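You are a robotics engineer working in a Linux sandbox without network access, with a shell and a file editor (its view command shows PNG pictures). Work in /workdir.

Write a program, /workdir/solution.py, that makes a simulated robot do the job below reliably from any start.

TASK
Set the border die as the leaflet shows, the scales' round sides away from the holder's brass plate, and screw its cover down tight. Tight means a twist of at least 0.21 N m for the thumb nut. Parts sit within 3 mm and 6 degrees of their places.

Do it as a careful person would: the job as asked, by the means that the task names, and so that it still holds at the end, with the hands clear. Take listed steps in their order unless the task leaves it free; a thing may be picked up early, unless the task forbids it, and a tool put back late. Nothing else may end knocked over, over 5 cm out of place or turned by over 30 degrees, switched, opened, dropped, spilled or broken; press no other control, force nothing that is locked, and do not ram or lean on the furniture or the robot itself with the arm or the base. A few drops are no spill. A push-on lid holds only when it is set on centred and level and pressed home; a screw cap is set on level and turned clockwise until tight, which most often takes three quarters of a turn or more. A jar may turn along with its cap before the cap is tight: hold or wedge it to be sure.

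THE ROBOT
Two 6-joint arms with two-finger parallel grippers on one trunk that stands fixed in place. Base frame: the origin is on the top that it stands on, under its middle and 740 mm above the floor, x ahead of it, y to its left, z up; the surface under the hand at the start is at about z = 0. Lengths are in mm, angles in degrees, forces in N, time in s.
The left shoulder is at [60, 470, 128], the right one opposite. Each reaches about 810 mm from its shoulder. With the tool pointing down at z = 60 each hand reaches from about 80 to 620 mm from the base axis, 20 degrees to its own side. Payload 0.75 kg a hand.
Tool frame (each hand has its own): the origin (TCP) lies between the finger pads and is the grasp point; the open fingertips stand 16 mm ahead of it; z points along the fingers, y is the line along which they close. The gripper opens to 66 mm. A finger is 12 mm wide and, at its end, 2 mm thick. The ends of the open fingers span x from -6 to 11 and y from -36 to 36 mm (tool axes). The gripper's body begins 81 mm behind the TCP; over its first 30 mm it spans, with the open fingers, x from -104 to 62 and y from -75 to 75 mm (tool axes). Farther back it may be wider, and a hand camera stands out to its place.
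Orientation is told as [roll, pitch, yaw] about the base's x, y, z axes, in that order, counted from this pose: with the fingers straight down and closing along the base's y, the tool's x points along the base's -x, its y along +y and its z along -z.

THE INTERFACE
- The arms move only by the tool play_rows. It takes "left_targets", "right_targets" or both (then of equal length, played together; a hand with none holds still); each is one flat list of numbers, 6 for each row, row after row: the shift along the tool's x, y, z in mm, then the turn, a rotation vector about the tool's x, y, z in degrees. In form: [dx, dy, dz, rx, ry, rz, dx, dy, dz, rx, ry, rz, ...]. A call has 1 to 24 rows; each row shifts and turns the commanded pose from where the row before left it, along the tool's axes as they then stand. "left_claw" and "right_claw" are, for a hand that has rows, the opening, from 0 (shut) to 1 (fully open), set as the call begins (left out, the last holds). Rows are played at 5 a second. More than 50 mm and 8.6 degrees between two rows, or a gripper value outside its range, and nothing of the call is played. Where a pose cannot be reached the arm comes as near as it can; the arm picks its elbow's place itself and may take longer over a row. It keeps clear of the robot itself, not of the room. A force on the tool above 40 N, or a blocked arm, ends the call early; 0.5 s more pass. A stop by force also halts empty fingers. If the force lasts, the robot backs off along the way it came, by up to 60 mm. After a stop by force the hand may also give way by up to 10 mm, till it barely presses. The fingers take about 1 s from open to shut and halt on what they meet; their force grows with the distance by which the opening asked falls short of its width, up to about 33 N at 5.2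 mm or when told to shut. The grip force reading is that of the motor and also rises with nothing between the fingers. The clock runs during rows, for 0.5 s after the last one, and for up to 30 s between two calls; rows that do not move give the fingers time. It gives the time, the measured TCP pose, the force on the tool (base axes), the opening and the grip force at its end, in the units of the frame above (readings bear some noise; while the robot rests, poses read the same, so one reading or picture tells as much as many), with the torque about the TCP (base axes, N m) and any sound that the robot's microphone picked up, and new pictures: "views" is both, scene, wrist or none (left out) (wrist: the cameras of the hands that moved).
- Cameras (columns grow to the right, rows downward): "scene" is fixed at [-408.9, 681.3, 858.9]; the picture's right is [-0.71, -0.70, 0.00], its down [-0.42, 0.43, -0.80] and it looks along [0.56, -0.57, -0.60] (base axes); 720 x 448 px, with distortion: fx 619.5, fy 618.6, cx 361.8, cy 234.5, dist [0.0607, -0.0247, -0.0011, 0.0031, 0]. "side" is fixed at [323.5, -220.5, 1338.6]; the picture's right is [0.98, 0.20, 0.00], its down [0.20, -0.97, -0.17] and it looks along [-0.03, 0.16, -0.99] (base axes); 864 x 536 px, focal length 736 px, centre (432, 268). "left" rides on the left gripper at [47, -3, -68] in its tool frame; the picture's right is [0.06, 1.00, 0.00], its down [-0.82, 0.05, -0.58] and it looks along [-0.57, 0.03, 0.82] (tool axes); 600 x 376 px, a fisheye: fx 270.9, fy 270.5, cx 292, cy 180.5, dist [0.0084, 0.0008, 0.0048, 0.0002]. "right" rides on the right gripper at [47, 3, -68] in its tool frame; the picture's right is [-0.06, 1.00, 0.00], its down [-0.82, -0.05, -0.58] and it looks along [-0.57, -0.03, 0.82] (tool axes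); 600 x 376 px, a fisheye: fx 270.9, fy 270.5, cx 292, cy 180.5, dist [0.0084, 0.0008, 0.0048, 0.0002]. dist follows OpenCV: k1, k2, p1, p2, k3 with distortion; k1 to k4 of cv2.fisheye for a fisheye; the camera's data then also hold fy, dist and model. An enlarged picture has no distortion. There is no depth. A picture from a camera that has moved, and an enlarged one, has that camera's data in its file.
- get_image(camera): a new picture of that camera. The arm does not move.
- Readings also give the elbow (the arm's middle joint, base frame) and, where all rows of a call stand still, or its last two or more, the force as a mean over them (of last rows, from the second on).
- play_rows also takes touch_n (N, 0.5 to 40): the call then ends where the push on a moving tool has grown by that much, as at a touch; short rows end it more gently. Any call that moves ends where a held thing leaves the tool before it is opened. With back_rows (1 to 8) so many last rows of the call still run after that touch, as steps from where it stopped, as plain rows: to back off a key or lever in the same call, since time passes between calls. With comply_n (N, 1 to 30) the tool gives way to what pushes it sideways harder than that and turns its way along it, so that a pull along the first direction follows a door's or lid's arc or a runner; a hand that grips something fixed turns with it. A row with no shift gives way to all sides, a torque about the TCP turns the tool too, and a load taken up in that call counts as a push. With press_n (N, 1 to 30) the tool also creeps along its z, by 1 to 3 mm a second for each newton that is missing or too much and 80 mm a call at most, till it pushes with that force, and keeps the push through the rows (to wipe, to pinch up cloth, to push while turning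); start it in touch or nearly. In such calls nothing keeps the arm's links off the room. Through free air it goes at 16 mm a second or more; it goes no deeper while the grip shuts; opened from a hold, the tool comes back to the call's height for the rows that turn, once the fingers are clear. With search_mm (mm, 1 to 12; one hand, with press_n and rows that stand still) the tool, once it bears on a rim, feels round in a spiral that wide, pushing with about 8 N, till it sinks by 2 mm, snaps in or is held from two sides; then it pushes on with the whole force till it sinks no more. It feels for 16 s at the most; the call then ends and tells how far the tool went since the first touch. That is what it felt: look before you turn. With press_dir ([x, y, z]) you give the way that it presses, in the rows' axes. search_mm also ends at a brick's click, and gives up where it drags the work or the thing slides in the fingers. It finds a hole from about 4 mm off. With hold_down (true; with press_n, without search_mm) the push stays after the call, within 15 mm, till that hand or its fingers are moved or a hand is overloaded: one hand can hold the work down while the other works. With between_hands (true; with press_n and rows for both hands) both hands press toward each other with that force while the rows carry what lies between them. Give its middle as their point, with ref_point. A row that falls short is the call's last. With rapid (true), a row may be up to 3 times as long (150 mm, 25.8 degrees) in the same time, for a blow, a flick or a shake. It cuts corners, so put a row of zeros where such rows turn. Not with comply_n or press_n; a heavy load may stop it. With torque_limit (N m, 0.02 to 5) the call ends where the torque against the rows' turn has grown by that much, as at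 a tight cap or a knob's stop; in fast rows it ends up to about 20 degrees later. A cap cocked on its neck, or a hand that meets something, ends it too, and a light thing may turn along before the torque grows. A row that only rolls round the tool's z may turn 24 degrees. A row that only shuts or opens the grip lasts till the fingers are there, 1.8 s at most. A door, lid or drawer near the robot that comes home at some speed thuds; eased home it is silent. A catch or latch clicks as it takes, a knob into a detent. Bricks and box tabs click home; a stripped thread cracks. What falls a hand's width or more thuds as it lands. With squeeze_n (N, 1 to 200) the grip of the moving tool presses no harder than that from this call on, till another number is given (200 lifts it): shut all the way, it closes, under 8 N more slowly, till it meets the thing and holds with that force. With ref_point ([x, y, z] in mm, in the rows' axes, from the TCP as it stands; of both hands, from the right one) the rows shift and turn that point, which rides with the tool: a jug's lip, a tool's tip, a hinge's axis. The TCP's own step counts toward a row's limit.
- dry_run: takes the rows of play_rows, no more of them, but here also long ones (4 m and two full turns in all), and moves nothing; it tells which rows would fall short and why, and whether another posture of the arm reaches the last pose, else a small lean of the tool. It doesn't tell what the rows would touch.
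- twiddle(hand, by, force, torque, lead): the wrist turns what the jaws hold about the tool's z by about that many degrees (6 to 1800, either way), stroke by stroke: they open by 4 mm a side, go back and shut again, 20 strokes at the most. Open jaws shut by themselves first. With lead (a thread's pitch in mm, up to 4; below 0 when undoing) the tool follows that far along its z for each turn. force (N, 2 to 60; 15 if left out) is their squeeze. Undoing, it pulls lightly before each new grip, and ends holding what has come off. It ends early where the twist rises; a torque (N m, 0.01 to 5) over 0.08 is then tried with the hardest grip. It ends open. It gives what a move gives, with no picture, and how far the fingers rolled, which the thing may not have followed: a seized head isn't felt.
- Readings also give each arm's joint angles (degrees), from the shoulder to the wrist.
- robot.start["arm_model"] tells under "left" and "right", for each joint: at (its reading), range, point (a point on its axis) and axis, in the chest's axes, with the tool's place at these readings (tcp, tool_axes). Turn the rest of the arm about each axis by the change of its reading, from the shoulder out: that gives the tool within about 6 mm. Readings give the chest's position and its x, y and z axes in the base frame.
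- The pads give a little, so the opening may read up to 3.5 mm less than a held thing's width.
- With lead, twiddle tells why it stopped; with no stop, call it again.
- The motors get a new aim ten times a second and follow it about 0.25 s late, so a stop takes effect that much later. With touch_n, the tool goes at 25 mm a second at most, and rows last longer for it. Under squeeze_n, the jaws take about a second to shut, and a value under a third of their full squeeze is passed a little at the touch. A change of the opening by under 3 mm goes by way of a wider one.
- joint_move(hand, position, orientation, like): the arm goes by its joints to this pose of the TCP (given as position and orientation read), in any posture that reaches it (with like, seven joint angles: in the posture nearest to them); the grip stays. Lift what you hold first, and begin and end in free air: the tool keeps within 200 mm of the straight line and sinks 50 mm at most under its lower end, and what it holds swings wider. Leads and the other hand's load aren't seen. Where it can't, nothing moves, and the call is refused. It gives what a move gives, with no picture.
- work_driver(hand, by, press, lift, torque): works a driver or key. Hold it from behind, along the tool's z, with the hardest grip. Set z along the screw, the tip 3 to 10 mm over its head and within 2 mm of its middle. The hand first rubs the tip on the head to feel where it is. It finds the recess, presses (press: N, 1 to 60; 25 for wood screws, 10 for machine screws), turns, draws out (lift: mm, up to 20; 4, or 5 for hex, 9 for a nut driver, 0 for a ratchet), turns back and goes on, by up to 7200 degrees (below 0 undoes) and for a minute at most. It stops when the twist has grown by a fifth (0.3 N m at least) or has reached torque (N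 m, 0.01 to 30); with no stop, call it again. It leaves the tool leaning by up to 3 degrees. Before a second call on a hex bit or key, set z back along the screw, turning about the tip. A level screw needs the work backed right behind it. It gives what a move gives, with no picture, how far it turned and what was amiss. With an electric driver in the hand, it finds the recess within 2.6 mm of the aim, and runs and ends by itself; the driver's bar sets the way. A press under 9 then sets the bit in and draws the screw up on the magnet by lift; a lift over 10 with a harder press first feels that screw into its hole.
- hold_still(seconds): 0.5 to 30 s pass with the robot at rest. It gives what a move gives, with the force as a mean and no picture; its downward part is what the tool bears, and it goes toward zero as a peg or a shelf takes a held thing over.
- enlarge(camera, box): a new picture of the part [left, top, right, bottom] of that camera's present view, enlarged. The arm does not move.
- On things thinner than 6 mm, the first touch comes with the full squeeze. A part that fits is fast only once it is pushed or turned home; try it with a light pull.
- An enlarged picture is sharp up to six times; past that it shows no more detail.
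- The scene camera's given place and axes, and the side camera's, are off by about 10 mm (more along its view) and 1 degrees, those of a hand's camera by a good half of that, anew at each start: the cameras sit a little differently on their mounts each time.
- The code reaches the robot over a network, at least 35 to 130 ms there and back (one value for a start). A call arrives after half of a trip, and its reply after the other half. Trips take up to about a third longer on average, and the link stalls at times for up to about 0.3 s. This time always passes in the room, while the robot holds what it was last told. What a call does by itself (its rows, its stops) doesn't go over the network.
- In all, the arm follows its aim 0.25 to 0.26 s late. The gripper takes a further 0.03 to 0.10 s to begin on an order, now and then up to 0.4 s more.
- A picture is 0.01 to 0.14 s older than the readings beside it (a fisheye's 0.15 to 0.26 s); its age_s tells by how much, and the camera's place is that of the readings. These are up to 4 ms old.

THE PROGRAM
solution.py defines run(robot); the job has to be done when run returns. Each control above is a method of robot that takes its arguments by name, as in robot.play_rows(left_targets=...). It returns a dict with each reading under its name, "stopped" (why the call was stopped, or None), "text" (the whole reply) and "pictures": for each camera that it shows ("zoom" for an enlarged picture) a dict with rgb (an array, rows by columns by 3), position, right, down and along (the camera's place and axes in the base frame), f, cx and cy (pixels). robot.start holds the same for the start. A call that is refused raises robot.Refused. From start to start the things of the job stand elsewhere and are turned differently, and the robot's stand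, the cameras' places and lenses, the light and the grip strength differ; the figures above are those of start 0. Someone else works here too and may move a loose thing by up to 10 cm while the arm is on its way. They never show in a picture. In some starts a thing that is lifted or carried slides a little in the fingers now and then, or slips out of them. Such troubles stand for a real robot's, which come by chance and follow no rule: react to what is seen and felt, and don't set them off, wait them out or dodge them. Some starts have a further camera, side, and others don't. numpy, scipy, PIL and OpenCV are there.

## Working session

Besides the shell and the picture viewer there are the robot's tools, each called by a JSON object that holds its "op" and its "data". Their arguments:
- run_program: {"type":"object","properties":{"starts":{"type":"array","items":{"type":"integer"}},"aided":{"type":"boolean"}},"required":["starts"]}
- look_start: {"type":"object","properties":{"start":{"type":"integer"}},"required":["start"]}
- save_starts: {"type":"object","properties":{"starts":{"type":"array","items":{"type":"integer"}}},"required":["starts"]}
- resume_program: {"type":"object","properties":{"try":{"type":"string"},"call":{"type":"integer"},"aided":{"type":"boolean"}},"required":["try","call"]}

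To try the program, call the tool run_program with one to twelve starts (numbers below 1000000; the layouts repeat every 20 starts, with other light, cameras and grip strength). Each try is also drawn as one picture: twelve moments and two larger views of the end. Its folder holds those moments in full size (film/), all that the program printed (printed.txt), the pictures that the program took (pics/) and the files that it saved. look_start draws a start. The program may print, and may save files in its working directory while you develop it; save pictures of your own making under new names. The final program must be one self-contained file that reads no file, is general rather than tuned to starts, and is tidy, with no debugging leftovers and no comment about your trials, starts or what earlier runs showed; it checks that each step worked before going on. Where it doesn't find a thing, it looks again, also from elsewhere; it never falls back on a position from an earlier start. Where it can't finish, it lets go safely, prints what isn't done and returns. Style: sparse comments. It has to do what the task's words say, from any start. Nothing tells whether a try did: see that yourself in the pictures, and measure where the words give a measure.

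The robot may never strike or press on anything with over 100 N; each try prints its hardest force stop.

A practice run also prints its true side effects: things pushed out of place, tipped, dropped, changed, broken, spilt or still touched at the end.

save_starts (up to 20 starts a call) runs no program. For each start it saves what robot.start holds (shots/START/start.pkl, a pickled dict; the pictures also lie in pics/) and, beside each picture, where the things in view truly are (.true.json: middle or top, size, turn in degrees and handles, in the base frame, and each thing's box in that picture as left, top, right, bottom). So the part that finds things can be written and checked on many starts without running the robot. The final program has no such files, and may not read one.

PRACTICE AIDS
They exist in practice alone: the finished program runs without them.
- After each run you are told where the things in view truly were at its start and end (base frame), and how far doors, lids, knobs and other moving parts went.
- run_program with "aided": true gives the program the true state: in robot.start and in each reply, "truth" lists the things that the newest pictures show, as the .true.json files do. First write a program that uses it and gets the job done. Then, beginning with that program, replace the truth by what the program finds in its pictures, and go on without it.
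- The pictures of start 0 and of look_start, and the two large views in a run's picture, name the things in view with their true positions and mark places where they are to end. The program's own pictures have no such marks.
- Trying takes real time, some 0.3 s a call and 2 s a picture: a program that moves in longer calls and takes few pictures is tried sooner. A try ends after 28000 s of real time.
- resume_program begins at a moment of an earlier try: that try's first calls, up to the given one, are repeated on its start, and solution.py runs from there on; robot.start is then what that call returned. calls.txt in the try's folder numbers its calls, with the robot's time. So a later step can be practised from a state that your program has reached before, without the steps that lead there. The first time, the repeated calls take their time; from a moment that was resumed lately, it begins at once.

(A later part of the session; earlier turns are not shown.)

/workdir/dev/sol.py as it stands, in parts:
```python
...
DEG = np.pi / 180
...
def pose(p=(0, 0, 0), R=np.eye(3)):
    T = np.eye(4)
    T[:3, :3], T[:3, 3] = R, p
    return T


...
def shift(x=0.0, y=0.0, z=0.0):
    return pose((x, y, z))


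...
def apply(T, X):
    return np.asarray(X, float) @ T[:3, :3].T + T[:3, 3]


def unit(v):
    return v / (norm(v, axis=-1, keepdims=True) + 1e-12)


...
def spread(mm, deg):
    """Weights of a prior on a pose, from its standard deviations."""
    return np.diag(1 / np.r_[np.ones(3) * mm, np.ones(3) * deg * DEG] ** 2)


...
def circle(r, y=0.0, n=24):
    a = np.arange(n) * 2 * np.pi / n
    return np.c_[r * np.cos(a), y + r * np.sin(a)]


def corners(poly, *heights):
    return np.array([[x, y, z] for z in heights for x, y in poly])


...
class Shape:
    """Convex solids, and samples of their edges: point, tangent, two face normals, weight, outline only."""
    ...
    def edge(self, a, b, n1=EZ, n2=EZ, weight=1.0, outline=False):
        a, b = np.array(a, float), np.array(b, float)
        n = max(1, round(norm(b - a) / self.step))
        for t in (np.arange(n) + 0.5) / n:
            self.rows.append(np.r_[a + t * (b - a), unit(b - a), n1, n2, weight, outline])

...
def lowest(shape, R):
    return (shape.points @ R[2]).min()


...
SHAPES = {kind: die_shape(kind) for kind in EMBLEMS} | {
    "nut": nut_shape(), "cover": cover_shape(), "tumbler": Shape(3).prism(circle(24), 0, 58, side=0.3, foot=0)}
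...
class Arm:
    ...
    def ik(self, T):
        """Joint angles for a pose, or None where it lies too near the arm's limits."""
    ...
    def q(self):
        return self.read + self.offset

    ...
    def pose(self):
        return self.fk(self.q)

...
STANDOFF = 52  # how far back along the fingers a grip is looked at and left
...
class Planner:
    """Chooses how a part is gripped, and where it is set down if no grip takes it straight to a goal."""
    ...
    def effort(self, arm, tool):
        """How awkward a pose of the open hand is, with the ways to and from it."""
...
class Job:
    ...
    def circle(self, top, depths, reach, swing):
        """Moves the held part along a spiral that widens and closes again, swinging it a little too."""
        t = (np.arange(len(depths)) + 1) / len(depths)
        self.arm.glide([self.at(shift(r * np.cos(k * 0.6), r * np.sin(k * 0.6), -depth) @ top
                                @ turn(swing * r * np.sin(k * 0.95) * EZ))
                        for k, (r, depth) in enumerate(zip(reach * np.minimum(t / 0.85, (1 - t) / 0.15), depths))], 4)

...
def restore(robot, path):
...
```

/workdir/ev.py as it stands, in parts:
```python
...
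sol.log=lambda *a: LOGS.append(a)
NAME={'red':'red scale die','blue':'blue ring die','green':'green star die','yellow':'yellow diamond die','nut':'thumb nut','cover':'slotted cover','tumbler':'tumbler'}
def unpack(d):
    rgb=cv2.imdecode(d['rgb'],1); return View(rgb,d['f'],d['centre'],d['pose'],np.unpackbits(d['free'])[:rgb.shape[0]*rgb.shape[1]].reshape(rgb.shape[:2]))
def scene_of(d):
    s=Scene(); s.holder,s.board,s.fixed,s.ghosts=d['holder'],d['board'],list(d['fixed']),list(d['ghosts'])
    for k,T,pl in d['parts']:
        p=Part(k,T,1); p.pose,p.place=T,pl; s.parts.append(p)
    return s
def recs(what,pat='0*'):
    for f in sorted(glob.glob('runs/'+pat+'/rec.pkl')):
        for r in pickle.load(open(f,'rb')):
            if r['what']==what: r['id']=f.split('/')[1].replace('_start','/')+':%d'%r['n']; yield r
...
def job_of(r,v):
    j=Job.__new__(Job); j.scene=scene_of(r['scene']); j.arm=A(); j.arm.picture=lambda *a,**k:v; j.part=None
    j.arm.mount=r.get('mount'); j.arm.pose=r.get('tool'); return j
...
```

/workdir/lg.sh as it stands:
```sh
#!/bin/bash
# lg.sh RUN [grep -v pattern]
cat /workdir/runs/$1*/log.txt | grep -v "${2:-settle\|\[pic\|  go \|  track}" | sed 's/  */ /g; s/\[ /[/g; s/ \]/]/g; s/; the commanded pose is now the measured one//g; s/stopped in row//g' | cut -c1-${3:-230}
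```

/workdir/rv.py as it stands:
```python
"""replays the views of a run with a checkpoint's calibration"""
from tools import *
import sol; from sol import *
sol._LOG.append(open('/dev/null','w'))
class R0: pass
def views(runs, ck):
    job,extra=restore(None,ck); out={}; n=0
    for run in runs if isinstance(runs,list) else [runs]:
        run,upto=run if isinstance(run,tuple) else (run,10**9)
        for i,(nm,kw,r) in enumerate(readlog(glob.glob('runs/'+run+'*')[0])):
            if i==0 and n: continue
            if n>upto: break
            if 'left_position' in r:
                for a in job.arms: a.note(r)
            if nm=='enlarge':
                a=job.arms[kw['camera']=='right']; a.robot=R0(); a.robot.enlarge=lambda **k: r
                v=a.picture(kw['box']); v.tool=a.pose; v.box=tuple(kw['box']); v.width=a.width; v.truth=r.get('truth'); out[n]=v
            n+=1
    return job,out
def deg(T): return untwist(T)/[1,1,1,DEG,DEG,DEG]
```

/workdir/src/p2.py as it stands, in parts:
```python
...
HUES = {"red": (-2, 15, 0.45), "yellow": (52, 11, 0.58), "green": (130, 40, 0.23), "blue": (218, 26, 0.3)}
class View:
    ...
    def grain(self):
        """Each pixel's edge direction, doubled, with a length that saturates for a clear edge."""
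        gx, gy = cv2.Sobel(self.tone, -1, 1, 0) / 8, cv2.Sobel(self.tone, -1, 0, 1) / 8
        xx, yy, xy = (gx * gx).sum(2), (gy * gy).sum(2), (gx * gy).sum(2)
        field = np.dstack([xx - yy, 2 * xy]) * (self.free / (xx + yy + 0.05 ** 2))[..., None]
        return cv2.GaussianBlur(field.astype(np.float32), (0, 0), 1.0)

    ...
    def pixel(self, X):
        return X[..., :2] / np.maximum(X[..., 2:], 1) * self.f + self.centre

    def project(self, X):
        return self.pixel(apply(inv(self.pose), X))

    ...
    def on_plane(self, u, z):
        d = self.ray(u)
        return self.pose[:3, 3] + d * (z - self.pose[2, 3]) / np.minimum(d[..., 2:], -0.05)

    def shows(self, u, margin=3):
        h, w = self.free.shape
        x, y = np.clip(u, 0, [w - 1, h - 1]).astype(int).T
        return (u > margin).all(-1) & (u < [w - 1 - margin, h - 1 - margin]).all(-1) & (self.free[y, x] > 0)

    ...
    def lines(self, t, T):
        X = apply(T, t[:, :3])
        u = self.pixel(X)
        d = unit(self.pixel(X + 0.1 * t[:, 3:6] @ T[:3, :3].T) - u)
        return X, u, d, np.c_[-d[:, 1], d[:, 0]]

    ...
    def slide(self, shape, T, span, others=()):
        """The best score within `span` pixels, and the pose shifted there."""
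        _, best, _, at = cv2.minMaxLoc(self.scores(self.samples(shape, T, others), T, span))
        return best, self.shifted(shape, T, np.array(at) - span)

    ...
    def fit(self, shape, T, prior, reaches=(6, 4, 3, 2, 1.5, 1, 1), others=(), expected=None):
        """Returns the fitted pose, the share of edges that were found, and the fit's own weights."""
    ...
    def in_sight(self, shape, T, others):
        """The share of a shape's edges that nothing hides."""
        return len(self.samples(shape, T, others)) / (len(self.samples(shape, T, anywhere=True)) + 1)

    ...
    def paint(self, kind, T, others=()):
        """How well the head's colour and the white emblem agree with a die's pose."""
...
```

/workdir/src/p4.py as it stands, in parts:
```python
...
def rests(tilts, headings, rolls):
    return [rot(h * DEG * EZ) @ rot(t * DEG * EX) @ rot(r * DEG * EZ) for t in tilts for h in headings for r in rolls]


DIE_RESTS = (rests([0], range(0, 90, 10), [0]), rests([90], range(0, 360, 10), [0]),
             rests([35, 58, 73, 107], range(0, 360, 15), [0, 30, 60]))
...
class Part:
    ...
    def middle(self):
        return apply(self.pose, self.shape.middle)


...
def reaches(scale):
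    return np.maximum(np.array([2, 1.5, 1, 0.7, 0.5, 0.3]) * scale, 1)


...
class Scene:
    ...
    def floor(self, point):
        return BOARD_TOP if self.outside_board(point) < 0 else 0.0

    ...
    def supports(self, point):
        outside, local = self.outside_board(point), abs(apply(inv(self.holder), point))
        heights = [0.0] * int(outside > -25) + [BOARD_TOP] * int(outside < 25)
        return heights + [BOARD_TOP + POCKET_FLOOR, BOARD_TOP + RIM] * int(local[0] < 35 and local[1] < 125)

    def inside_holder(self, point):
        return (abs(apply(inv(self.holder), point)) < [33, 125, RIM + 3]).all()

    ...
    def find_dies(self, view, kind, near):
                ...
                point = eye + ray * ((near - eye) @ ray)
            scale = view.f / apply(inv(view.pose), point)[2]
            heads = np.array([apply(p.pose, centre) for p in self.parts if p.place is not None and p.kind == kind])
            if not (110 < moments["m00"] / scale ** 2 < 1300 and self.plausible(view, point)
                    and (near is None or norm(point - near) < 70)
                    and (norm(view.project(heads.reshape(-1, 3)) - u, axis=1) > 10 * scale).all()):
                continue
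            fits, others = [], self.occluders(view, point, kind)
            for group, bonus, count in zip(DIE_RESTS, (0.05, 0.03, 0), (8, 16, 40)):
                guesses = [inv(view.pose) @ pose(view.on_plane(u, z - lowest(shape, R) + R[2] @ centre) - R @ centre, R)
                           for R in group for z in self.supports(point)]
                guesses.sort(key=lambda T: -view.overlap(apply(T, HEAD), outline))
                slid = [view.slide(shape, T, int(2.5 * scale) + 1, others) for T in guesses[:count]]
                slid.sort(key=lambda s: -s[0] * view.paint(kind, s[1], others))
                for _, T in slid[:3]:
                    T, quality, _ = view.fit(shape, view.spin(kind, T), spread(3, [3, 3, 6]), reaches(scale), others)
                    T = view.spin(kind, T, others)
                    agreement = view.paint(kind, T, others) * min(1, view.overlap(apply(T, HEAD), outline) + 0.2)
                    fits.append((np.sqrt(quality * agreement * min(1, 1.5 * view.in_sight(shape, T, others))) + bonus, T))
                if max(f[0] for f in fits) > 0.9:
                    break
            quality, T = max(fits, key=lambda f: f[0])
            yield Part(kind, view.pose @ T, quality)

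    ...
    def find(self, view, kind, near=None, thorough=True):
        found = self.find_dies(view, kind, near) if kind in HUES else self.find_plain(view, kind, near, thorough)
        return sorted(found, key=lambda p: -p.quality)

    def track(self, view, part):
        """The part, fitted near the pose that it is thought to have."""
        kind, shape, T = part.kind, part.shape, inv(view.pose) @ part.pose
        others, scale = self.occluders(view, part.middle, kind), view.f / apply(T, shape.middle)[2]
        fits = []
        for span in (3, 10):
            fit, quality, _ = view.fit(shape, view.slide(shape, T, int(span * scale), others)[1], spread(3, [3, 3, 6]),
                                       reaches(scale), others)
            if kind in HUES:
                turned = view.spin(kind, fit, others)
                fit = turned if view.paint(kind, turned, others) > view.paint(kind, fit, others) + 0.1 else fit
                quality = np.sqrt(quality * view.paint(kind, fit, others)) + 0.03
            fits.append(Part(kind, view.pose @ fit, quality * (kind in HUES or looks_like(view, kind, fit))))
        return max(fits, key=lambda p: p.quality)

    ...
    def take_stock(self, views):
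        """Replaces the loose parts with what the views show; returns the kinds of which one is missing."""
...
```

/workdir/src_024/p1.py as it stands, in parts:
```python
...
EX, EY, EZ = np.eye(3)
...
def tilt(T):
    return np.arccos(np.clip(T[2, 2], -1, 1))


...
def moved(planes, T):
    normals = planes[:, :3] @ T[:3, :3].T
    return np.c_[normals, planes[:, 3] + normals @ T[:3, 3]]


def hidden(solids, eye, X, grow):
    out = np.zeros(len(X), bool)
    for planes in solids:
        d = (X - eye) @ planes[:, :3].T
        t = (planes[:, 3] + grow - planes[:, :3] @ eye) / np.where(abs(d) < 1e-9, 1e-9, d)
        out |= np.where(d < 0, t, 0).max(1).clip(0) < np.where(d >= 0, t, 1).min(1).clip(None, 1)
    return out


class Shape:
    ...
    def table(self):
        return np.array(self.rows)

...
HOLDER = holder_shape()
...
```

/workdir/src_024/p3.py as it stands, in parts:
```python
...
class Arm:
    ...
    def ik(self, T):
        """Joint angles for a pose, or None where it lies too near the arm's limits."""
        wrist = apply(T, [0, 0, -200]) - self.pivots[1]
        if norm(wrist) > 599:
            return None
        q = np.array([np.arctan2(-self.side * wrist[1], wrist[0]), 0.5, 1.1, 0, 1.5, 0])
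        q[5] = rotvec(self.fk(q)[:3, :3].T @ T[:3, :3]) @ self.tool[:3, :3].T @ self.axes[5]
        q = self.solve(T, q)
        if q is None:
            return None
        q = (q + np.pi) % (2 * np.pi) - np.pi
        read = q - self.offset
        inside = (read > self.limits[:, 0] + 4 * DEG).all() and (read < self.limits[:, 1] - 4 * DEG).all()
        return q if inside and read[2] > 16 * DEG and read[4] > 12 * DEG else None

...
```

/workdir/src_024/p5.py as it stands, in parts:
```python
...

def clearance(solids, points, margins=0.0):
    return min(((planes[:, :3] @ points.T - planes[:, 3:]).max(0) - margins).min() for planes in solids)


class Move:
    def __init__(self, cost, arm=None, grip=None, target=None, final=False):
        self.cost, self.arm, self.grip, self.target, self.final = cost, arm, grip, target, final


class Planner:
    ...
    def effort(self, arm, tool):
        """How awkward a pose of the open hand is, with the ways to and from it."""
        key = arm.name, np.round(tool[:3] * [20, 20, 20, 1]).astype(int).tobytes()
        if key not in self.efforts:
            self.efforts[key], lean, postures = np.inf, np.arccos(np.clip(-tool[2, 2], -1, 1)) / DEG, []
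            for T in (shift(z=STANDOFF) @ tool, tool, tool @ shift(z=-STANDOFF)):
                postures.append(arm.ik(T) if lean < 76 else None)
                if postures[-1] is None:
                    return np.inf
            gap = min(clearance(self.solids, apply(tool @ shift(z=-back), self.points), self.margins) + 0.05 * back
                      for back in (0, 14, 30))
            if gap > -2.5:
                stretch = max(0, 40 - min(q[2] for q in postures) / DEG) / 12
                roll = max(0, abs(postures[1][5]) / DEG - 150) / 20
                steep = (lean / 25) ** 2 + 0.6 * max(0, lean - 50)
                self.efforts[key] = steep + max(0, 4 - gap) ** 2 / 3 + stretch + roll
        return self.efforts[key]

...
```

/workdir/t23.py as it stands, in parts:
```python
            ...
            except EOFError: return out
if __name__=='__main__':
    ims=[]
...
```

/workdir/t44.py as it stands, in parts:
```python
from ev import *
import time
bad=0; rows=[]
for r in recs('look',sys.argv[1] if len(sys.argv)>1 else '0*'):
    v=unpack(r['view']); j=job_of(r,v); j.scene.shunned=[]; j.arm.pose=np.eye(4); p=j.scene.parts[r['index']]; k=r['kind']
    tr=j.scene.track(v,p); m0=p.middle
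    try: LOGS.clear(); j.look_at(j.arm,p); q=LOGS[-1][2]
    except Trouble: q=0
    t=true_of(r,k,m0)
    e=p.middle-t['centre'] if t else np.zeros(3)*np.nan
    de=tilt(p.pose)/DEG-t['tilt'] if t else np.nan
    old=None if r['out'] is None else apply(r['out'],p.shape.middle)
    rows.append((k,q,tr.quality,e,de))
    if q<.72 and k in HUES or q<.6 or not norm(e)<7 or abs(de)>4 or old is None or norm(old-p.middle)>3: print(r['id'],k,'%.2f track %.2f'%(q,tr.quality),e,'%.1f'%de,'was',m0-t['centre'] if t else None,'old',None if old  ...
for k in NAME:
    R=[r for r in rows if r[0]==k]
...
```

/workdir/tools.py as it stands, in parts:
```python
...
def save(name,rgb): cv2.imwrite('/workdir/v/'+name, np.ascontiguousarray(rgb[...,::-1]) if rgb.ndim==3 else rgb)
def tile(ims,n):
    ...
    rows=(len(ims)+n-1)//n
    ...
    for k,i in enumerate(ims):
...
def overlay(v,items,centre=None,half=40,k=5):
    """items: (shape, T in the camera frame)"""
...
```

```bash
cd /workdir && ./lg.sh 024_start43 "settle\|  go \|  track\|found [^g]\|friction\|holder" 130 | awk '/checkpoint die1/{f=1} /checkpoint die2/{f=0} f' | tr '\n' ';' | sed 's/ \[pic \([0-9]*\)\];/#\1/g' | cut -c1-2600; echo; echo; ./lg.sh 024_start46 "settle\|  go \|  track\|found [^b]\|friction\|holder" 130 | awk '/checkpoint die3/{f=1} /checkpoint die4/{f=0} f' | tr '\n' ';' | sed 's/ \[pic \([0-9]*\)\];/#\1/g' | cut -c1-3000
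```

```text
== checkpoint die1 99 cpu 18.87;plan green right 2.42 15 True [294.65 45.27 22.01] 0.0;#102 look green 1.0 [0.48 -0.94 0.49] 0.0 76.58;plan green right 1.22 15 True [294.65 45.27 22.01] 0.0;#107 held 0.83 2 [0.12 0.26 -0.75 0.58 -0.24 0.13] [7.38 -0.54 19.06]; grip 15.1 32.8; [109 stopped:  11 (right hand): the held thing left the tool];TROUBLE a part slipped out of the fingers;#114#116#118#120#123#125#127#129found green 0.99 [179.14 -100.05 11.59] 89.86 168.44;plan green left 26.58 45 False [145. 0. 0.] 0.0;#132 look green 0.85 [1.03 -0.88 -2.81] 89.82 167.33;plan green right 32.11 105 False [160. 30. 9.75] 90.0;#136 look green 0.84 [-0.84 1.58 -0.13] 91.88 168.88;plan green right 31.46 105 False [160. 30. 9.75] 90.0;#141 held 0.87 2 [0.81 -0.52 -2.34 0.61 0.31 1.02] [14.98 -0.67 5.48];#143 held 0.87 2 [-0.08 -0.2 0.19 0.52 0.28 1.02] [15.23 -0.83 8.17]; grip 15.3 33.1;#146 held 0.87 2 [0.17 -0.15 0.35 -0.12 0.77 -0.14] [16.24 -0.21 8.08];#148 held 0.55 17 [0.19 0.07 0.42 0.3 -6.55 0.22] [16.67 -0.08 10.14]; down [-0.33 -0.38 2.94 -0.57 0.01 -0.05];plan green left 13.83 45 False [160. 30. 0.] 0.0;#157 look green 0.91 [0.88 0.06 -0.65] 89.61 179.81;plan green left 20.57 60 False [160. 30. 0.] 0.0;#160 look green 0.91 [0.32 -0.62 5.68] 105.2 -178.22;plan green left 24.45 105 False [160. 30. 9.75] 90.0;#163 look green 0.86 [-0.54 -0.95 -1.06] 107.52 178.39;plan green left 23.27 105 False [160. 30. 9.75] 90.0;#166 held 0.65 17 [-2.92 -1.25 4.36 1.88 -0.75 -1.08] [-10.97 -0.82 14.12];#168 held 0.63 17 [1.7 1.29 -1.38 -0.54 -2.08 -0.34] [-7.85 2.07 8.19]; grip 17.8 33.4;#171 held 0.68 17 [2.71 -0.1 -1.7 -0.18 -0.74 -0.16] [-4.8 -0.12 6.44];#173 held 0.67 17 [1.12 -0.12 0.46 0.09 10.28 0.07] [-4.38 -0.24 8.19]; down [-0.05 4.51 -3.54 0.91 -0.14 -0.15];plan green left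 13.68 45 False [160. 30. 0.] 0.0;#181 look green 0.9 [1.23 1.01 -3.53] 91.82 179.22;plan green left 24.1 90 False [160. 30. 9.75] 90.0;#183 look green 0.83 [-1.03 -0.38 -1.14] 88.51 -179.53;plan green left 13.42 45 False [160. 30. 0.] 0.0;#185 look green 0.89 [0.82 0.69 0.5] 91.49 179.32;plan green left 13.68 45 False [160. 30. 0.] 0.0;#188 held 0.88 2 [0.19 0.07 -0.95 -0.02 0.94 0.21] [-5.29 -0.19 20.11]; grip 15.1 32.9;#191 held 0.9 2 [0.26 -0.33 -0.94 0.06 1.41 0.08] [-5.31 -0.26 19.35];#194 held 0.86 14 [0.12 0.01 -0.97 0.09 -2.09 0.] [-5.49 -0.26 18.1]; down [-2.51 -2.54 1.62 -0.72 0.23 -0.22];plan green left 1.27 0 True [294.22 45.72 22.18] 0.0;#202 look green 0.9 [0.43 -4.39 -2.28] 0.0 28.76;plan green left 0.07 0 True [294.22 45.72 22.18] 0.0;#205 held 0.83 2 [-0.33 0.05 -0.61 0.34 -0.25 -


== checkpoint die3 178 cpu 36.89;plan blue left 23.67 90 False [235. -30. 21.75] 90.0;#180 look blue 0.91 [0.29 -0.25 -1.15] 89.9 -83.67;plan blue left 22.47 90 False [235. -30. 21.75] 90.0;#183 held 0.8 17 [0.98 0.27 -1.26 0.31 -0.42 0.29] [-8.25 1.59 11.18];#187 held 0.81 2 [-0.01 0.27 -0.48 0.81 -0.72 0.45] [-8.55 -0.19 11.4]; grip 15.3 32.9;#190 held 0.8 17 [-0.24 0.01 0.75 -0.06 -1.37 -0.] [-8.8 -0.03 11.89];#192 held 0.8 17 [0.06 -0.04 0.08 -0.05 0.06 0.1] [-8.74 -0.09 11.98]; down [0.5 1.1 -0.91 0.34 0.02 0.13];plan blue right 19.93 60 False [235. -30. 12.] 0.0;#201 look blue 0.79 [21.72 -23.23 3.29] 107.84 -128.45;plan blue right 24.77 60 False [235. -30. 12.] 0.0;#207 held 0.69 17 [-1.17 0.54 2.58 2.33 -5.25 -2.26] [12.24 -1.74 20.72];#209 held 0.7 17 [0.68 -0.41 -0.11 0.64 -2.24 -0.14] [13.03 0.07 19.89]; grip 15.3 33.0;#212 held 0.81 14 [0.51 -0.08 -0.44 0.23 -3.47 0.22] [12.59 -0.01 20.13];#215 held 0.48 17 [-0.15 0.3 -0.67 -0.12 0.28 -0.05] [12.49 0.29 19.41]; down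 [2.38 -0.41 -0.07 -0.3 -0.35 0.37];plan blue right 1.2 0 True [295.86 -3.34 21.84] 0.0;#223 look blue 0.95 [-16.63 -10.12 -16.22] 90.48 -60.04;plan blue right 20.16 60 False [235. -30. 12.] 0.0;#227 look blue 0.92 [0.31 -0.47 2.99] 89.94 -61.89;plan blue right 18.78 60 False [235. -30. 12.] 0.0;#230 held 0.89 2 [0.26 0.03 -1.08 0.95 -0.62 0.31] [14.47 -0.71 16.99]; grip 15.1 32.8;#233 held 0.84 2 [0.76 0.41 -1.78 -0.1 -3.88 0.32] [15.14 0.48 16.1];#237 held 0.78 17 [0.7 -0.04 -0.08 0.07 3.49 -0.05] [16.13 0.42 15.21]; down [0.93 -0.38 -0.09 -0.25 -0.17 0.15];plan blue right 1.2 0 True [295.86 -3.34 21.84] 0.0;#245 look blue 0.95 [2.18 1.08 -1.35] 0.0 31.11;plan blue right 0.0 0 True [295.86 -3.34 21.84] 0.0;#249 held 0.55 17 [-0.37 -0.11 -0.3 0.66 0.98 0.65] [3.19 0.8 20.09]; grip 15.1 33.2; [251 stopped:  11 (right hand): the held thing left the tool];TROUBLE a part slipped out of the fingers;#256#258#260#262#265#267#269#271found blue 0.96 [236.02 -25.9 35.73] 0.0 30.27;plan blue right 1.2 0 True [295.61 -3.14 21.53] 0.0;#274 look blue 0.99 [-0.11 -1.13 0.07] 0.0 30.56;plan blue right 0.0 0 True [295.61 -3.14 21.53] 0.0;#277 held 0.84 2 [0.69 0.49 -0.83 0.37 -1.26 -0.04] [3.81 0.64 17.72]; grip 15.1 32.8;#280 held 0.85 14 [-0.24 0.26 15.04 0.35 -1.93 0.16] [3.28 0.19 32.93];#282#283 held 0.79 17 [-0.64 -0. 0.84 -0.44 1.08 -0.28] [3.05 0.34 33.74]; depth [2.62 -2.77 -2.71 -0.09 -0.05 -0.12] [0.7, 0.4, -1.1]; depth [-3.25 1.6 -2.24 -0.25 -0.41 0.15] [2.4, 6.9, -0.8]; depth [-2.93 1.64 -0.34 -0.37 -0.08 -0.15] [-1.9, -4.2, -1.4]; depth [-0.65 0.43 1.99 -0.24 -0.29 -0.16] [-3.2, -6.0, -1.1];#291SITS blue 0.93 [0.15 0.01 0.23 -0.13 0.47 -0.07] 0.86;
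```

```bash
cd /workdir && cat > t45.py <<'E'
from ev import *
import rv
job,_=restore(None,'024_start43/ck_die1_*.pkl'); job.scene.shunned=[]
ims=[]
for r in recs('look','024_start4[36]'):
    if r['id'] in ('024/43:157','024/43:160','024/43:181','024/43:183','024/46:201'):
        v=unpack(r['view']); j=job_of(r,v); sc=j.scene; sc.shunned=[]; p=sc.parts[r['index']]
        tr=sc.track(v,p) ; p.pose=r['out']; T=inv(v.pose)@p.pose
        ims+=[overlay(v,[(p.shape,T)],v.project(p.middle),70,2),overlay(v,[(p.shape,inv(v.pose)@tr.pose)],v.project(p.middle),70,2)]
        if '43' not in r['id']: continue
        P=Planner(sc,job.arms,p,[sc.holder])
        bottom=min(apply(p.pose,p.shape.points),key=lambda p:p[2]); start=shift(z=np.clip(sc.floor(bottom)-bottom[2],0,6))@p.pose
        for a in job.arms:
            for g in P.grips:
                tool=start@g.pose; lean=np.arccos(-tool[2,2])/DEG
                if g.lean==45 and lean<60:
                    qs=[a.ik(T) for T in (shift(z=STANDOFF)@tool,tool,tool@shift(z=-STANDOFF))]
                    gaps=[min(((pl[:,:3]@apply(tool,P.points).T-pl[:,3:]).max(0)-P.margins).min() for pl in [s]) for s in P.solids]
                    print(r['id'],a.name,'lean %.0f'%lean,'camz %.1f'%tool[2,0],[None if q is None else (q[4:]/DEG).round() for q in qs],'gap %.1f'%min(gaps),np.argmin(gaps),'%.1f'%P.effort(a,tool))
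save('s.png',tile(ims,4))
E
python3 t45.py
```

```text
024/43:157 left lean 45 camz -0.7 [None, array([  17., -141.]), array([  16., -116.])] gap 2.8 0 inf
024/43:157 left lean 45 camz 0.7 [None, array([18., 36.]), array([16., 59.])] gap -9.3 25 inf
024/43:157 right lean 45 camz -0.7 [None, None, None] gap 2.8 0 inf
024/43:157 right lean 45 camz 0.7 [None, None, None] gap -9.3 25 inf
024/43:181 left lean 47 camz -0.7 [None, array([  19., -150.]), array([  17., -130.])] gap 2.5 0 inf
024/43:181 left lean 47 camz 0.7 [array([14., 63.]), array([20., 28.]), array([18., 46.])] gap -9.4 25 inf
024/43:181 right lean 47 camz -0.7 [None, None, None] gap 2.5 0 inf
024/43:181 right lean 47 camz 0.7 [None, None, None] gap -9.4 25 inf
024/43:183 left lean 44 camz -0.7 [array([ 15., -87.]), array([  16., -130.]), array([  16., -106.])] gap 3.5 0 3.1
024/43:183 left lean 44 camz 0.7 [array([15., 88.]), array([17., 46.]), array([17., 70.])] gap -11.4 26 inf
024/43:183 right lean 44 camz -0.7 [None, None, None] gap 3.5 0 inf
024/43:183 right lean 44 camz 0.7 [None, None, None] gap -11.4 26 inf
```

View /workdir/v/s.png

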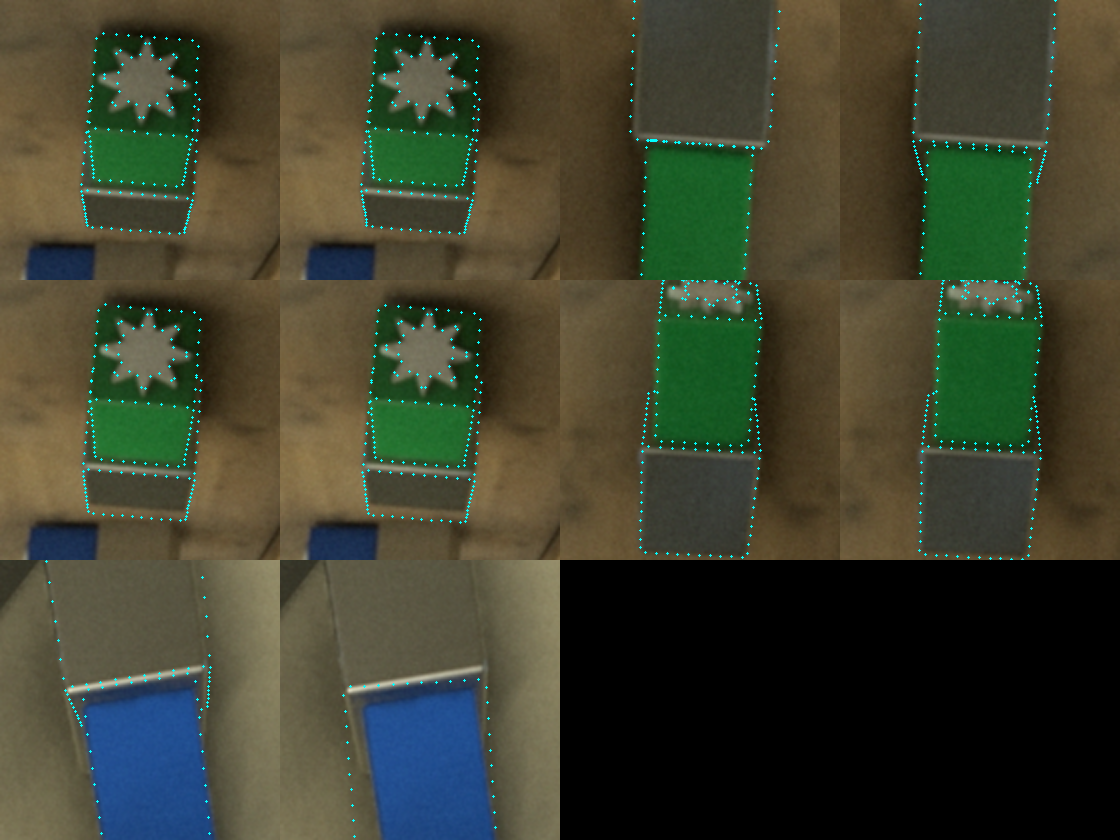

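```bash
cd /workdir && python3 - <<'E'
s=open('src/p3.py').read()
s=s.replace("read[4] > 12 * DEG","read[4] > 9 * DEG")
open('src/p3.py','w').write(s)
s=open('src/p5.py').read()
s=s.replace("for T in (shift(z=STANDOFF) @ tool, tool, tool @ shift(z=-STANDOFF)):","for T in (shift(z=42) @ tool, tool, tool @ shift(z=-STANDOFF)):")
s=s.replace("""                stretch = max(0, 40 - min(q[2] for q in postures) / DEG) / 12
""","""                _, _, elbow, _, wrist, _ = np.min(postures, axis=0) / DEG
                stretch = max(0, 40 - elbow) / 12 + max(0, 25 - wrist) / 4
""")
a=s.index("def clearance("); b=s.index("class Move:")
cl=s[a:b]; s=s[:a]+s[b:]
open('src/p5.py','w').write(s)
s=open('src/p1.py').read()
s=s.replace("def hidden(",cl+"def hidden(")
open('src/p1.py','w').write(s)
s=open('src/p4.py').read()
s=s.replace('''    def inside_holder(self, point):''','''    def unlikeliness(self, T, shape):
        """A penalty for a die that seems to lie askew, the more so where it has nothing to lean on."""
        if min(tilt(T), abs(tilt(T) - np.pi / 2)) < 7 * DEG:
            return 0.0
        points = apply(T, shape.table[:, :3])
        bottom = points[points[:, 2].argmin()]
        points = points[points[:, 2] > bottom[2] + 7] + (self.floor(bottom) - bottom[2]) * EZ
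        return 0.03 if clearance([*self.fixed, *(moved(s, self.holder) for s in HOLDER.solids)], points) < 5 else 0.15

    def inside_holder(self, point):''')
s=s.replace("for group, bonus, count in zip(DIE_RESTS, (0.05, 0.03, 0), (8, 16, 40)):","for group, bonus, count in zip(DIE_RESTS, (0.05, 0.03, 0.03), (8, 16, 40)):")
s=s.replace('''                    fits.append((np.sqrt(quality * agreement * min(1, 1.5 * view.in_sight(shape, T, others))) + bonus, T))
''','''                    quality = np.sqrt(quality * agreement * min(1, 1.5 * view.in_sight(shape, T, others)))
                    fits.append((quality + bonus - self.unlikeliness(view.pose @ T, shape), T))
''')
s=s.replace('''                quality = np.sqrt(quality * view.paint(kind, fit, others)) + 0.03
''','''                quality = np.sqrt(quality * view.paint(kind, fit, others))
                quality += 0.03 - self.unlikeliness(view.pose @ fit, shape)
''')
open('src/p4.py','w').write(s)
E
./build.sh; python3 t44.py | grep -v "024/50" | cut -c1-150
```

```text
024/42:106 blue 0.91 track 0.91 [-0.21  0.11  1.09] -0.7 was [-0.85 -0.01  3.58] old [  1.45 -12.74  -0.51]
024/42:260 blue 0.92 track 0.92 [-0.58  0.31  0.28] -0.5 was [-1.1   2.05 -0.82] old [  1.26 -13.83   0.15]
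024/43:160 green 0.86 track 0.86 [ 0.88  0.57 -0.39] -2.0 was [ 0.21 -0.5  -1.05] old [-0.36 -1.69  5.01]
024/43:163 green 0.83 track 0.69 [-0.11 -0.28 -0.62] -1.2 was [ 0.52 -1.12  4.63] old [ 0.09 -1.79  4.18]
024/45:120 blue 0.99 track 0.99 [-2.75 -1.57  1.46] 0.0 was [-3.62  0.5   0.17] old [-2.89 -0.62 -9.08]
024/46:109 blue 0.98 track 0.96 [-0.47  7.    0.46] 0.0 was [0.09 6.54 1.02] old [0. 0. 0.]
024/46:201 blue 0.78 track 0.08 [-14.74  18.45   2.48] -2.4 was [-19.09  26.37   0.71] old [ 17.38 -15.31   1.52]
024/46:293 red 0.98 track 0.96 [ 3.1   7.56 -1.59] 0.0 was [3.68 8.49 0.9 ] old [0. 0. 0.]
024/46:317 cover 0.92 track 0.92 [ 0.56  7.73 -0.11] 0.0 was [ 0.83  7.7  -1.14] old [-0.02  0.05  0.05]
024/46:337 nut 0.86 track 0.86 [-4.06  6.85  0.14] 0.0 was [-3.46  7.7  -0.48] old [-0.05 -0.05  0.24]
024/48:259 nut 0.59 track 0.59 [-1.82  0.31  0.99] 0.0 was [-0.81  0.37  0.25] old [-0.1  -0.01  0.26]
red 25 [0.91 0.95 0.98] [0.88 0.92 0.95] [-0.55  0.29 -0.24] [2.96 2.36 0.87]
blue 56 [0.78 0.9  0.94] [0.06 0.84 0.93] [-0.24  0.61  0.08] [2.9 3.1 0.9]
green 37 [0.   0.   0.92] [0.08 0.2  0.91] [-0.5  -1.89 -0.89] [2.42 4.73 1.14]
yellow 10 [0.94 0.97 0.98] [0.92 0.92 0.96] [-0.56 -0.14  0.21] [3.11 1.49 0.63]
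nut 16 [0.59 0.64 0.75] [0.59 0.64 0.75] [-1.   -0.02  0.61] [3.29 2.52 0.98]
cover 9 [0.82 0.85 0.92] [0.82 0.82 0.91] [-0.74  0.19 -0.05] [3.02 2.93 0.45]
```

```bash
cd /workdir && cat > t46.py <<'E'
from ev import *
import time
def one(r):
    sc=scene_of(r['scene']); sc.shunned=[]; views=[unpack(v) for v in r['views']]; t0=time.process_time()
    miss=sc.take_stock(views); out=[]
    T=[]
    for t in r['truth']:
        if t['name'] in NAME.values() and not any(norm(np.subtract(t['centre'],u['centre']))<3 for u in T): T.append(t)
    used=[]; qs={}
    for p in sc.parts:
        ts=[t for t in T if t['name']==NAME[p.kind]]
        t=min(ts,key=lambda t:norm(t['centre']-p.middle)) if ts else None
        d=norm(t['centre']-p.middle) if t else 999
        if d<25: used.append(t)
        if p.place is not None: continue
        qs.setdefault(p.kind if p.kind not in HUES else 'die',[]).append(p.quality)
        if d>11 or abs(tilt(p.pose)/DEG-t['tilt'])>8: out.append('BAD %s q%.2f %s d%.0f tilt %.0f/%s'%(p.kind,p.quality,p.middle.round(),d,tilt(p.pose)/DEG,t and t['tilt']))
    lost=[(t['name'][:5],t['centre'],t['tilt']) for t in T if not any(t is u for u in used) and not (t['name']=='tumbler')]
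    return '%s n=%d %.0fs %s tumb %d %s %s %s'%(r['id'],len(views),time.process_time()-t0,' '.join('%s %.2f'%(k,min(v)) for k,v in qs.items() if k!='tumbler'),len(qs.get('tumbler',[])),miss or '',out or '',lost or '')
if __name__=='__main__':
    import multiprocessing as mp
    cv2.setNumThreads(1); R=[]; seen={}
    for r in recs('stock',sys.argv[1] if len(sys.argv)>1 else '0*'):
        k=r['id'].split(':')[0]; seen[k]=seen.get(k,0)+1
        if seen[k]<=2: R.append(r)
    with mp.Pool(2) as p:
        for l in p.imap(one,R): print(l,flush=True)
E
OMP_NUM_THREADS=1 python3 t46.py
```

```text
024/40:58 n=8 13s cover 0.87 die 0.93 nut 0.79 tumb 4  ['BAD green q0.93 [ 463. -207.   16.] d4 tilt 73/60'] 
024/41:58 n=8 15s cover 0.90 die 0.94 nut 0.86 tumb 3   
024/41:235 n=8 10s cover 0.91 die 0.99 nut 0.85 tumb 3   
024/42:58 n=8 12s cover 0.83 die 0.95 nut 0.61 tumb 3  ['BAD nut q0.61 [289. 335.  14.] d233 tilt 0/0'] [('thumb', [186.0, -296.0, 14.0], 71)]
024/42:138 n=8 28s cover 0.82 die 0.95 nut 0.61 tumb 3  ['BAD red q0.96 [442. 109.  24.] d11 tilt 0/0', 'BAD nut q0.61 [ 186. -304.   14.] d9 tilt 91/69'] 
024/43:58 n=8 13s cover 0.85 die 0.93 nut 0.82 tumb 2   
024/43:129 n=8 13s cover 0.85 die 0.94 nut 0.83 tumb 2   
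024/45:58 n=8 12s cover 0.88 die 0.97 nut 0.85 tumb 1  ['BAD red q1.00 [220. 109.  24.] d11 tilt 0/0'] 
024/45:247 n=8 10s cover 0.89 die 1.00 nut 0.85 tumb 2   
024/46:58 n=8 12s cover 0.87 die 0.96 nut 0.81 tumb 2  ['BAD tumbler q0.66 [ 234. -323.   31.] d13 tilt 0/0'] 
024/46:85 n=8 13s cover 0.87 die 0.96 nut 0.82 tumb 2  ['BAD red q0.98 [211. 188.  25.] d13 tilt 0/0', 'BAD tumbler q0.62 [ 234. -323.   30.] d13 tilt 0/0'] 
024/47:58 n=8 11s cover 0.86 die 0.91 nut 0.82 tumb 2  ['BAD green q0.99 [ 205. -207.   23.] d13 tilt 0/0'] 
024/48:58 n=8 12s cover 0.86 die 0.95 nut 0.80 tumb 4  ['BAD yellow q0.98 [183.  87.  35.] d12 tilt 0/0'] 
024/49:58 n=8 13s cover 0.89 die 0.90 nut 0.79 tumb 2   
024/50:58 n=8 13s cover 0.84 die 0.90 nut 0.85 tumb 3   
024/50:124 n=8 12s cover 0.84 die 0.88 nut 0.85 tumb 3 ['green']  [('green', [380.0, -292.0, 10.0], 90)]
024/51:58 n=8 12s cover 0.88 die 0.95 nut 0.85 tumb 4   
024/52:58 n=8 13s cover 0.86 die 0.94 nut 0.77 tumb 3  ['BAD yellow q1.00 [189. 232.  34.] d12 tilt 0/0'] 
024/52:187 n=8 13s cover 0.86 die 0.95 nut 0.78 tumb 2   
```

```bash
cd /workdir && cat > t47.py <<'E'
from ev import *
ims=[]
for r in list(recs('stock','024_start42'))[:2]:
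    sc=scene_of(r['after']); t=[t for t in r['truth'] if t['name']=='thumb nut' and t['tilt']>10][0]; print(t)
    for v in [unpack(v) for v in r['views']]:
        for P in (np.array(t['centre']),np.array([289,335,14.])):
            u=v.project(P)
            if v.shows(u[None],10)[0]:
                f=[p for p in sc.find(v,'nut',P) if norm(p.middle-P)<25]
                print(P,norm(P-v.pose[:3,3]).round(),[(round(p.quality,2),round(tilt(p.pose)/DEG),p.middle.round().tolist()) for p in f[:3]])
                ims+=[overlay(v,[],u,35,3),overlay(v,[(f[0].shape,inv(v.pose)@f[0].pose)] if f else [],u,35,3)]
save('s.png',tile(ims[:18],6))
E
python3 t47.py
```

```text
{'name': 'thumb nut', 'centre': [186.0, -296.0, 14.0], 'size': [30.0, 30.0, 26.0], 'yaw': 7.0, 'tilt': 71, 'foot_top_z': [-5.0, 32.0]}
[ 186. -296.   14.] 317.0 [(np.float64(0.7), 89, [191.0, -279.0, 27.0]), (np.float64(0.52), 71, [190.0, -291.0, 25.0]), (np.float64(0.52), 90, [185.0, -285.0, 26.0])]
[ 186. -296.   14.] 281.0 [(np.float64(0.59), 89, [188.0, -302.0, 14.0]), (np.float64(0.56), 91, [189.0, -290.0, 26.0]), (np.float64(0.51), 89, [188.0, -280.0, 14.0])]
[289. 335.  14.] 331.0 [(np.float64(0.71), 71, [276.0, 348.0, 14.0]), (np.float64(0.6), 90, [302.0, 329.0, 15.0])]
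[289. 335.  14.] 337.0 [(np.float64(0.69), 73, [303.0, 332.0, 13.0]), (np.float64(0.66), 0, [298.0, 327.0, 13.0]), (np.float64(0.64), 89, [301.0, 329.0, 15.0])]
{'name': 'thumb nut', 'centre': [187.0, -295.0, 13.0], 'size': [30.0, 30.0, 26.0], 'yaw': 17.0, 'tilt': 69, 'foot_top_z': [-7.0, 33.0]}
[ 187. -295.   13.] 320.0 [(np.float64(0.68), 88, [191.0, -280.0, 27.0]), (np.float64(0.58), 0, [186.0, -292.0, 12.0]), (np.float64(0.52), 71, [182.0, -285.0, 25.0])]
[ 187. -295.   13.] 279.0 [(np.float64(0.67), 90, [191.0, -303.0, 27.0]), (np.float64(0.64), 90, [187.0, -279.0, 14.0]), (np.float64(0.47), 91, [182.0, -295.0, 13.0])]
[289. 335.  14.] 335.0 [(np.float64(0.68), 88, [276.0, 353.0, 15.0]), (np.float64(0.67), 0, [301.0, 327.0, 13.0]), (np.float64(0.63), 71, [273.0, 348.0, 12.0])]
[289. 335.  14.] 340.0 [(np.float64(0.71), 0, [298.0, 327.0, 13.0]), (np.float64(0.7), 72, [302.0, 332.0, 14.0]), (np.float64(0.61), 89, [302.0, 328.0, 15.0])]
```

View /workdir/v/s.png

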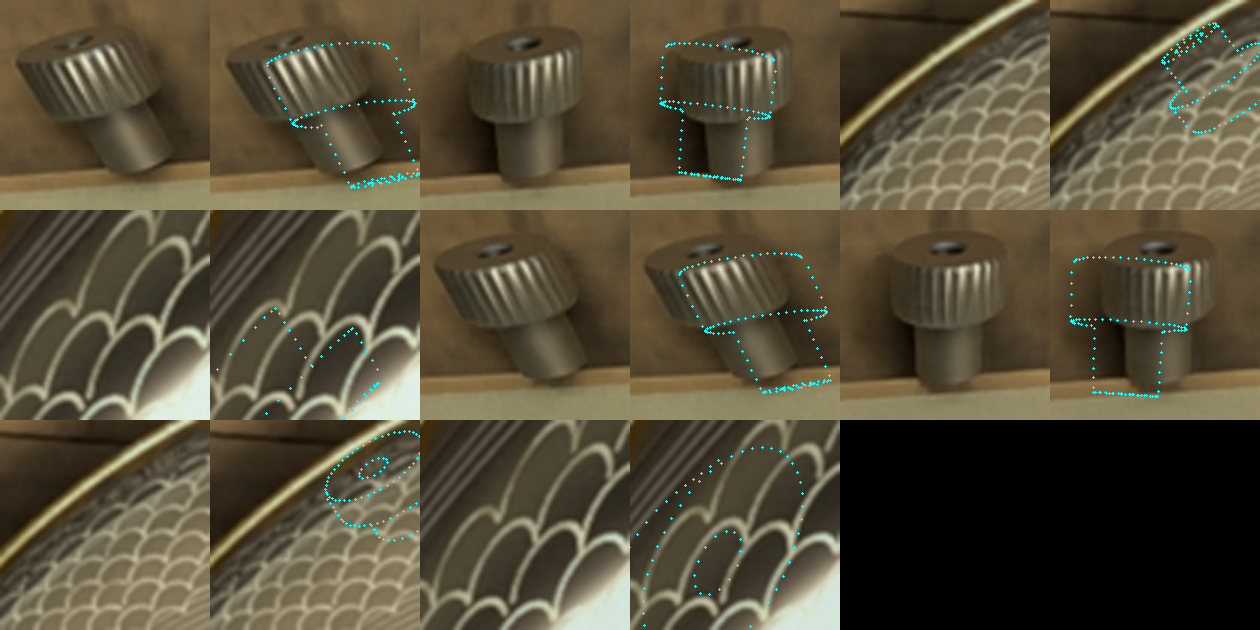

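```bash
cd /workdir && cat > t48.py <<'E'
from ev import *
S=SHAPES['nut']
K=Shape(2.5)
for x,y in circle(14.8,0,36): K.edge([x,y,16],[x,y,24],*[unit(np.array([x,y,0]))]*2)
def knurl(v,T):
    t=K.table; eye=inv(T)[:3,3]; w=((unit(eye-t[:,:3])*t[:,6:9]).sum(1)-.25).clip(0)
    _,u,_,n=v.lines(t,T); w=w*v.shows(u); x,y=np.round(u[w>0]).astype(int).T; n=n[w>0]; w=w[w>0]
    return (w@(v.grain[y,x]*np.c_[n[:,0]**2-n[:,1]**2,2*n[:,0]*n[:,1]]).sum(1))/(w.sum()+1e-6),w.sum()
def clutter(v,T):
    c=apply(T,S.middle); u=v.pixel(c+corners(np.r_[circle(24,0,40),circle(28,0,40)],0)); x,y=np.round(u[v.shows(u)]).astype(int).T
    return norm(v.grain[y,x],axis=1).mean()
R=rests([70],range(0,360,15),[0])+rests([90],range(0,360,20),[0])+rests([0,180],[0],[0])
ims=[]
for r in list(recs('stock','024_start42'))[:2]:
    sc=scene_of(r['after']); sc.parts=[p for p in sc.parts if p.kind!='nut']
    for v in [unpack(v) for v in r['views']]:
        for P in (np.array([186,-296,14.]),np.array([289,335,14.]),np.array([323,104,25.])):
            u=v.project(P)
            if not v.shows(u[None],10)[0]: continue
            scale=v.f/apply(inv(v.pose),P)[2]; sl=[]
            for Q in R:
                for z in sc.supports(P):
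                    m=v.on_plane(u,z-lowest(S,Q)+Q[2]@S.middle); sl.append(v.slide(S,inv(v.pose)@pose(m-Q@S.middle,Q),int(14*scale)))
            sl.sort(key=lambda s:-s[0]-.3*knurl(v,s[1])[0]); F=[]
            for s,T in sl[:6]:
                T,q,_=v.fit(S,T,spread(3,[3,3,6]),reaches(scale)); F.append((q+.3*knurl(v,T)[0],q,s,T))
            F.sort(key=lambda f:-f[0])
            print(P,' | '.join('q%.2f s%.2f k%.2f/%d c%.2f t%d z%d'%(q,s,*knurl(v,T),clutter(v,T),tilt(v.pose@T)/DEG,apply(v.pose@T,S.middle)[2]) for _,q,s,T in F[:3]))
            if P[0]<200: ims.append(overlay(v,[(S,F[0][3])],u,35,4))
save('s.png',tile(ims[:18],4))
E
python3 t48.py
```

```text
[ 186. -296.   14.] q0.73 s0.35 k0.48/20 c0.24 t88 z29 | q0.72 s0.26 k0.50/20 c0.32 t70 z12 | q0.64 s0.37 k0.50/20 c0.27 t89 z17
[323. 104.  25.] q0.86 s0.54 k-0.11/12 c0.23 t0 z24 | q0.68 s0.41 k0.36/21 c0.25 t71 z25 | q0.49 s0.32 k0.50/20 c0.25 t90 z25
[ 186. -296.   14.] q0.66 s0.47 k0.48/20 c0.23 t90 z28 | q0.67 s0.41 k0.35/20 c0.26 t89 z18 | q0.57 s0.47 k0.45/20 c0.26 t90 z16
[323. 104.  25.] q0.92 s0.82 k0.00/0 c0.17 t1 z24 | q0.56 s0.41 k0.00/0 c0.17 t174 z22 | q0.50 s0.39 k-0.04/20 c0.18 t89 z23
[289. 335.  14.] q0.76 s0.27 k0.06/21 c0.52 t70 z11 | q0.77 s0.34 k-0.23/20 c0.50 t70 z18 | q0.65 s0.28 k-0.07/20 c0.50 t69 z9
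[323. 104.  25.] q0.70 s0.48 k-0.16/3 c0.18 t0 z24 | q0.49 s0.30 k-0.00/20 c0.17 t69 z24 | q0.47 s0.31 k0.03/20 c0.17 t69 z25
[289. 335.  14.] q0.68 s0.42 k0.29/7 c0.54 t0 z13 | q0.60 s0.39 k0.32/20 c0.62 t70 z7 | q0.55 s0.32 k0.48/6 c0.62 t179 z8
[323. 104.  25.] q0.75 s0.58 k-0.17/0 c0.21 t0 z25 | q0.45 s0.25 k0.11/20 c0.13 t88 z34 | q0.44 s0.31 k-0.03/20 c0.15 t70 z31
[ 186. -296.   14.] q0.74 s0.34 k0.47/20 c0.30 t68 z13 | q0.71 s0.33 k0.46/20 c0.27 t69 z24 | q0.70 s0.38 k0.43/20 c0.26 t89 z17
[323. 104.  25.] q0.85 s0.55 k-0.16/11 c0.23 t0 z24 | q0.62 s0.39 k0.13/21 c0.23 t69 z25 | q0.45 s0.32 k0.45/20 c0.24 t90 z25
[ 186. -296.   14.] q0.80 s0.37 k0.41/19 c0.31 t69 z14 | q0.66 s0.38 k0.40/20 c0.27 t89 z18 | q0.60 s0.44 k0.48/20 c0.22 t90 z29
[323. 104.  25.] q0.89 s0.83 k0.00/0 c0.16 t1 z24 | q0.56 s0.41 k0.00/0 c0.17 t175 z23 | q0.48 s0.35 k0.01/20 c0.17 t87 z26
[323. 104.  25.] q0.72 s0.53 k0.31/15 c0.15 t69 z23 | q0.75 s0.39 k0.07/1 c0.37 t68 z29 | q0.60 s0.31 k0.30/16 c0.15 t69 z25
[289. 335.  14.] q0.76 s0.28 k0.03/21 c0.52 t70 z11 | q0.79 s0.34 k-0.29/20 c0.53 t68 z8 | q0.65 s0.30 k-0.07/20 c0.50 t69 z10
[323. 104.  25.] q0.66 s0.45 k-0.07/3 c0.18 t1 z24 | q0.43 s0.28 k0.02/20 c0.17 t70 z24 | q0.43 s0.28 k-0.01/20 c0.18 t70 z24
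[289. 335.  14.] q0.67 s0.41 k0.32/7 c0.55 t0 z12 | q0.62 s0.35 k0.34/14 c0.51 t90 z21 | q0.62 s0.39 k0.31/20 c0.62 t70 z6
[323. 104.  25.] q0.75 s0.58 k-0.27/0 c0.21 t1 z25 | q0.44 s0.26 k0.12/20 c0.14 t88 z33 | q0.46 s0.30 k-0.03/20 c0.15 t71 z30
```

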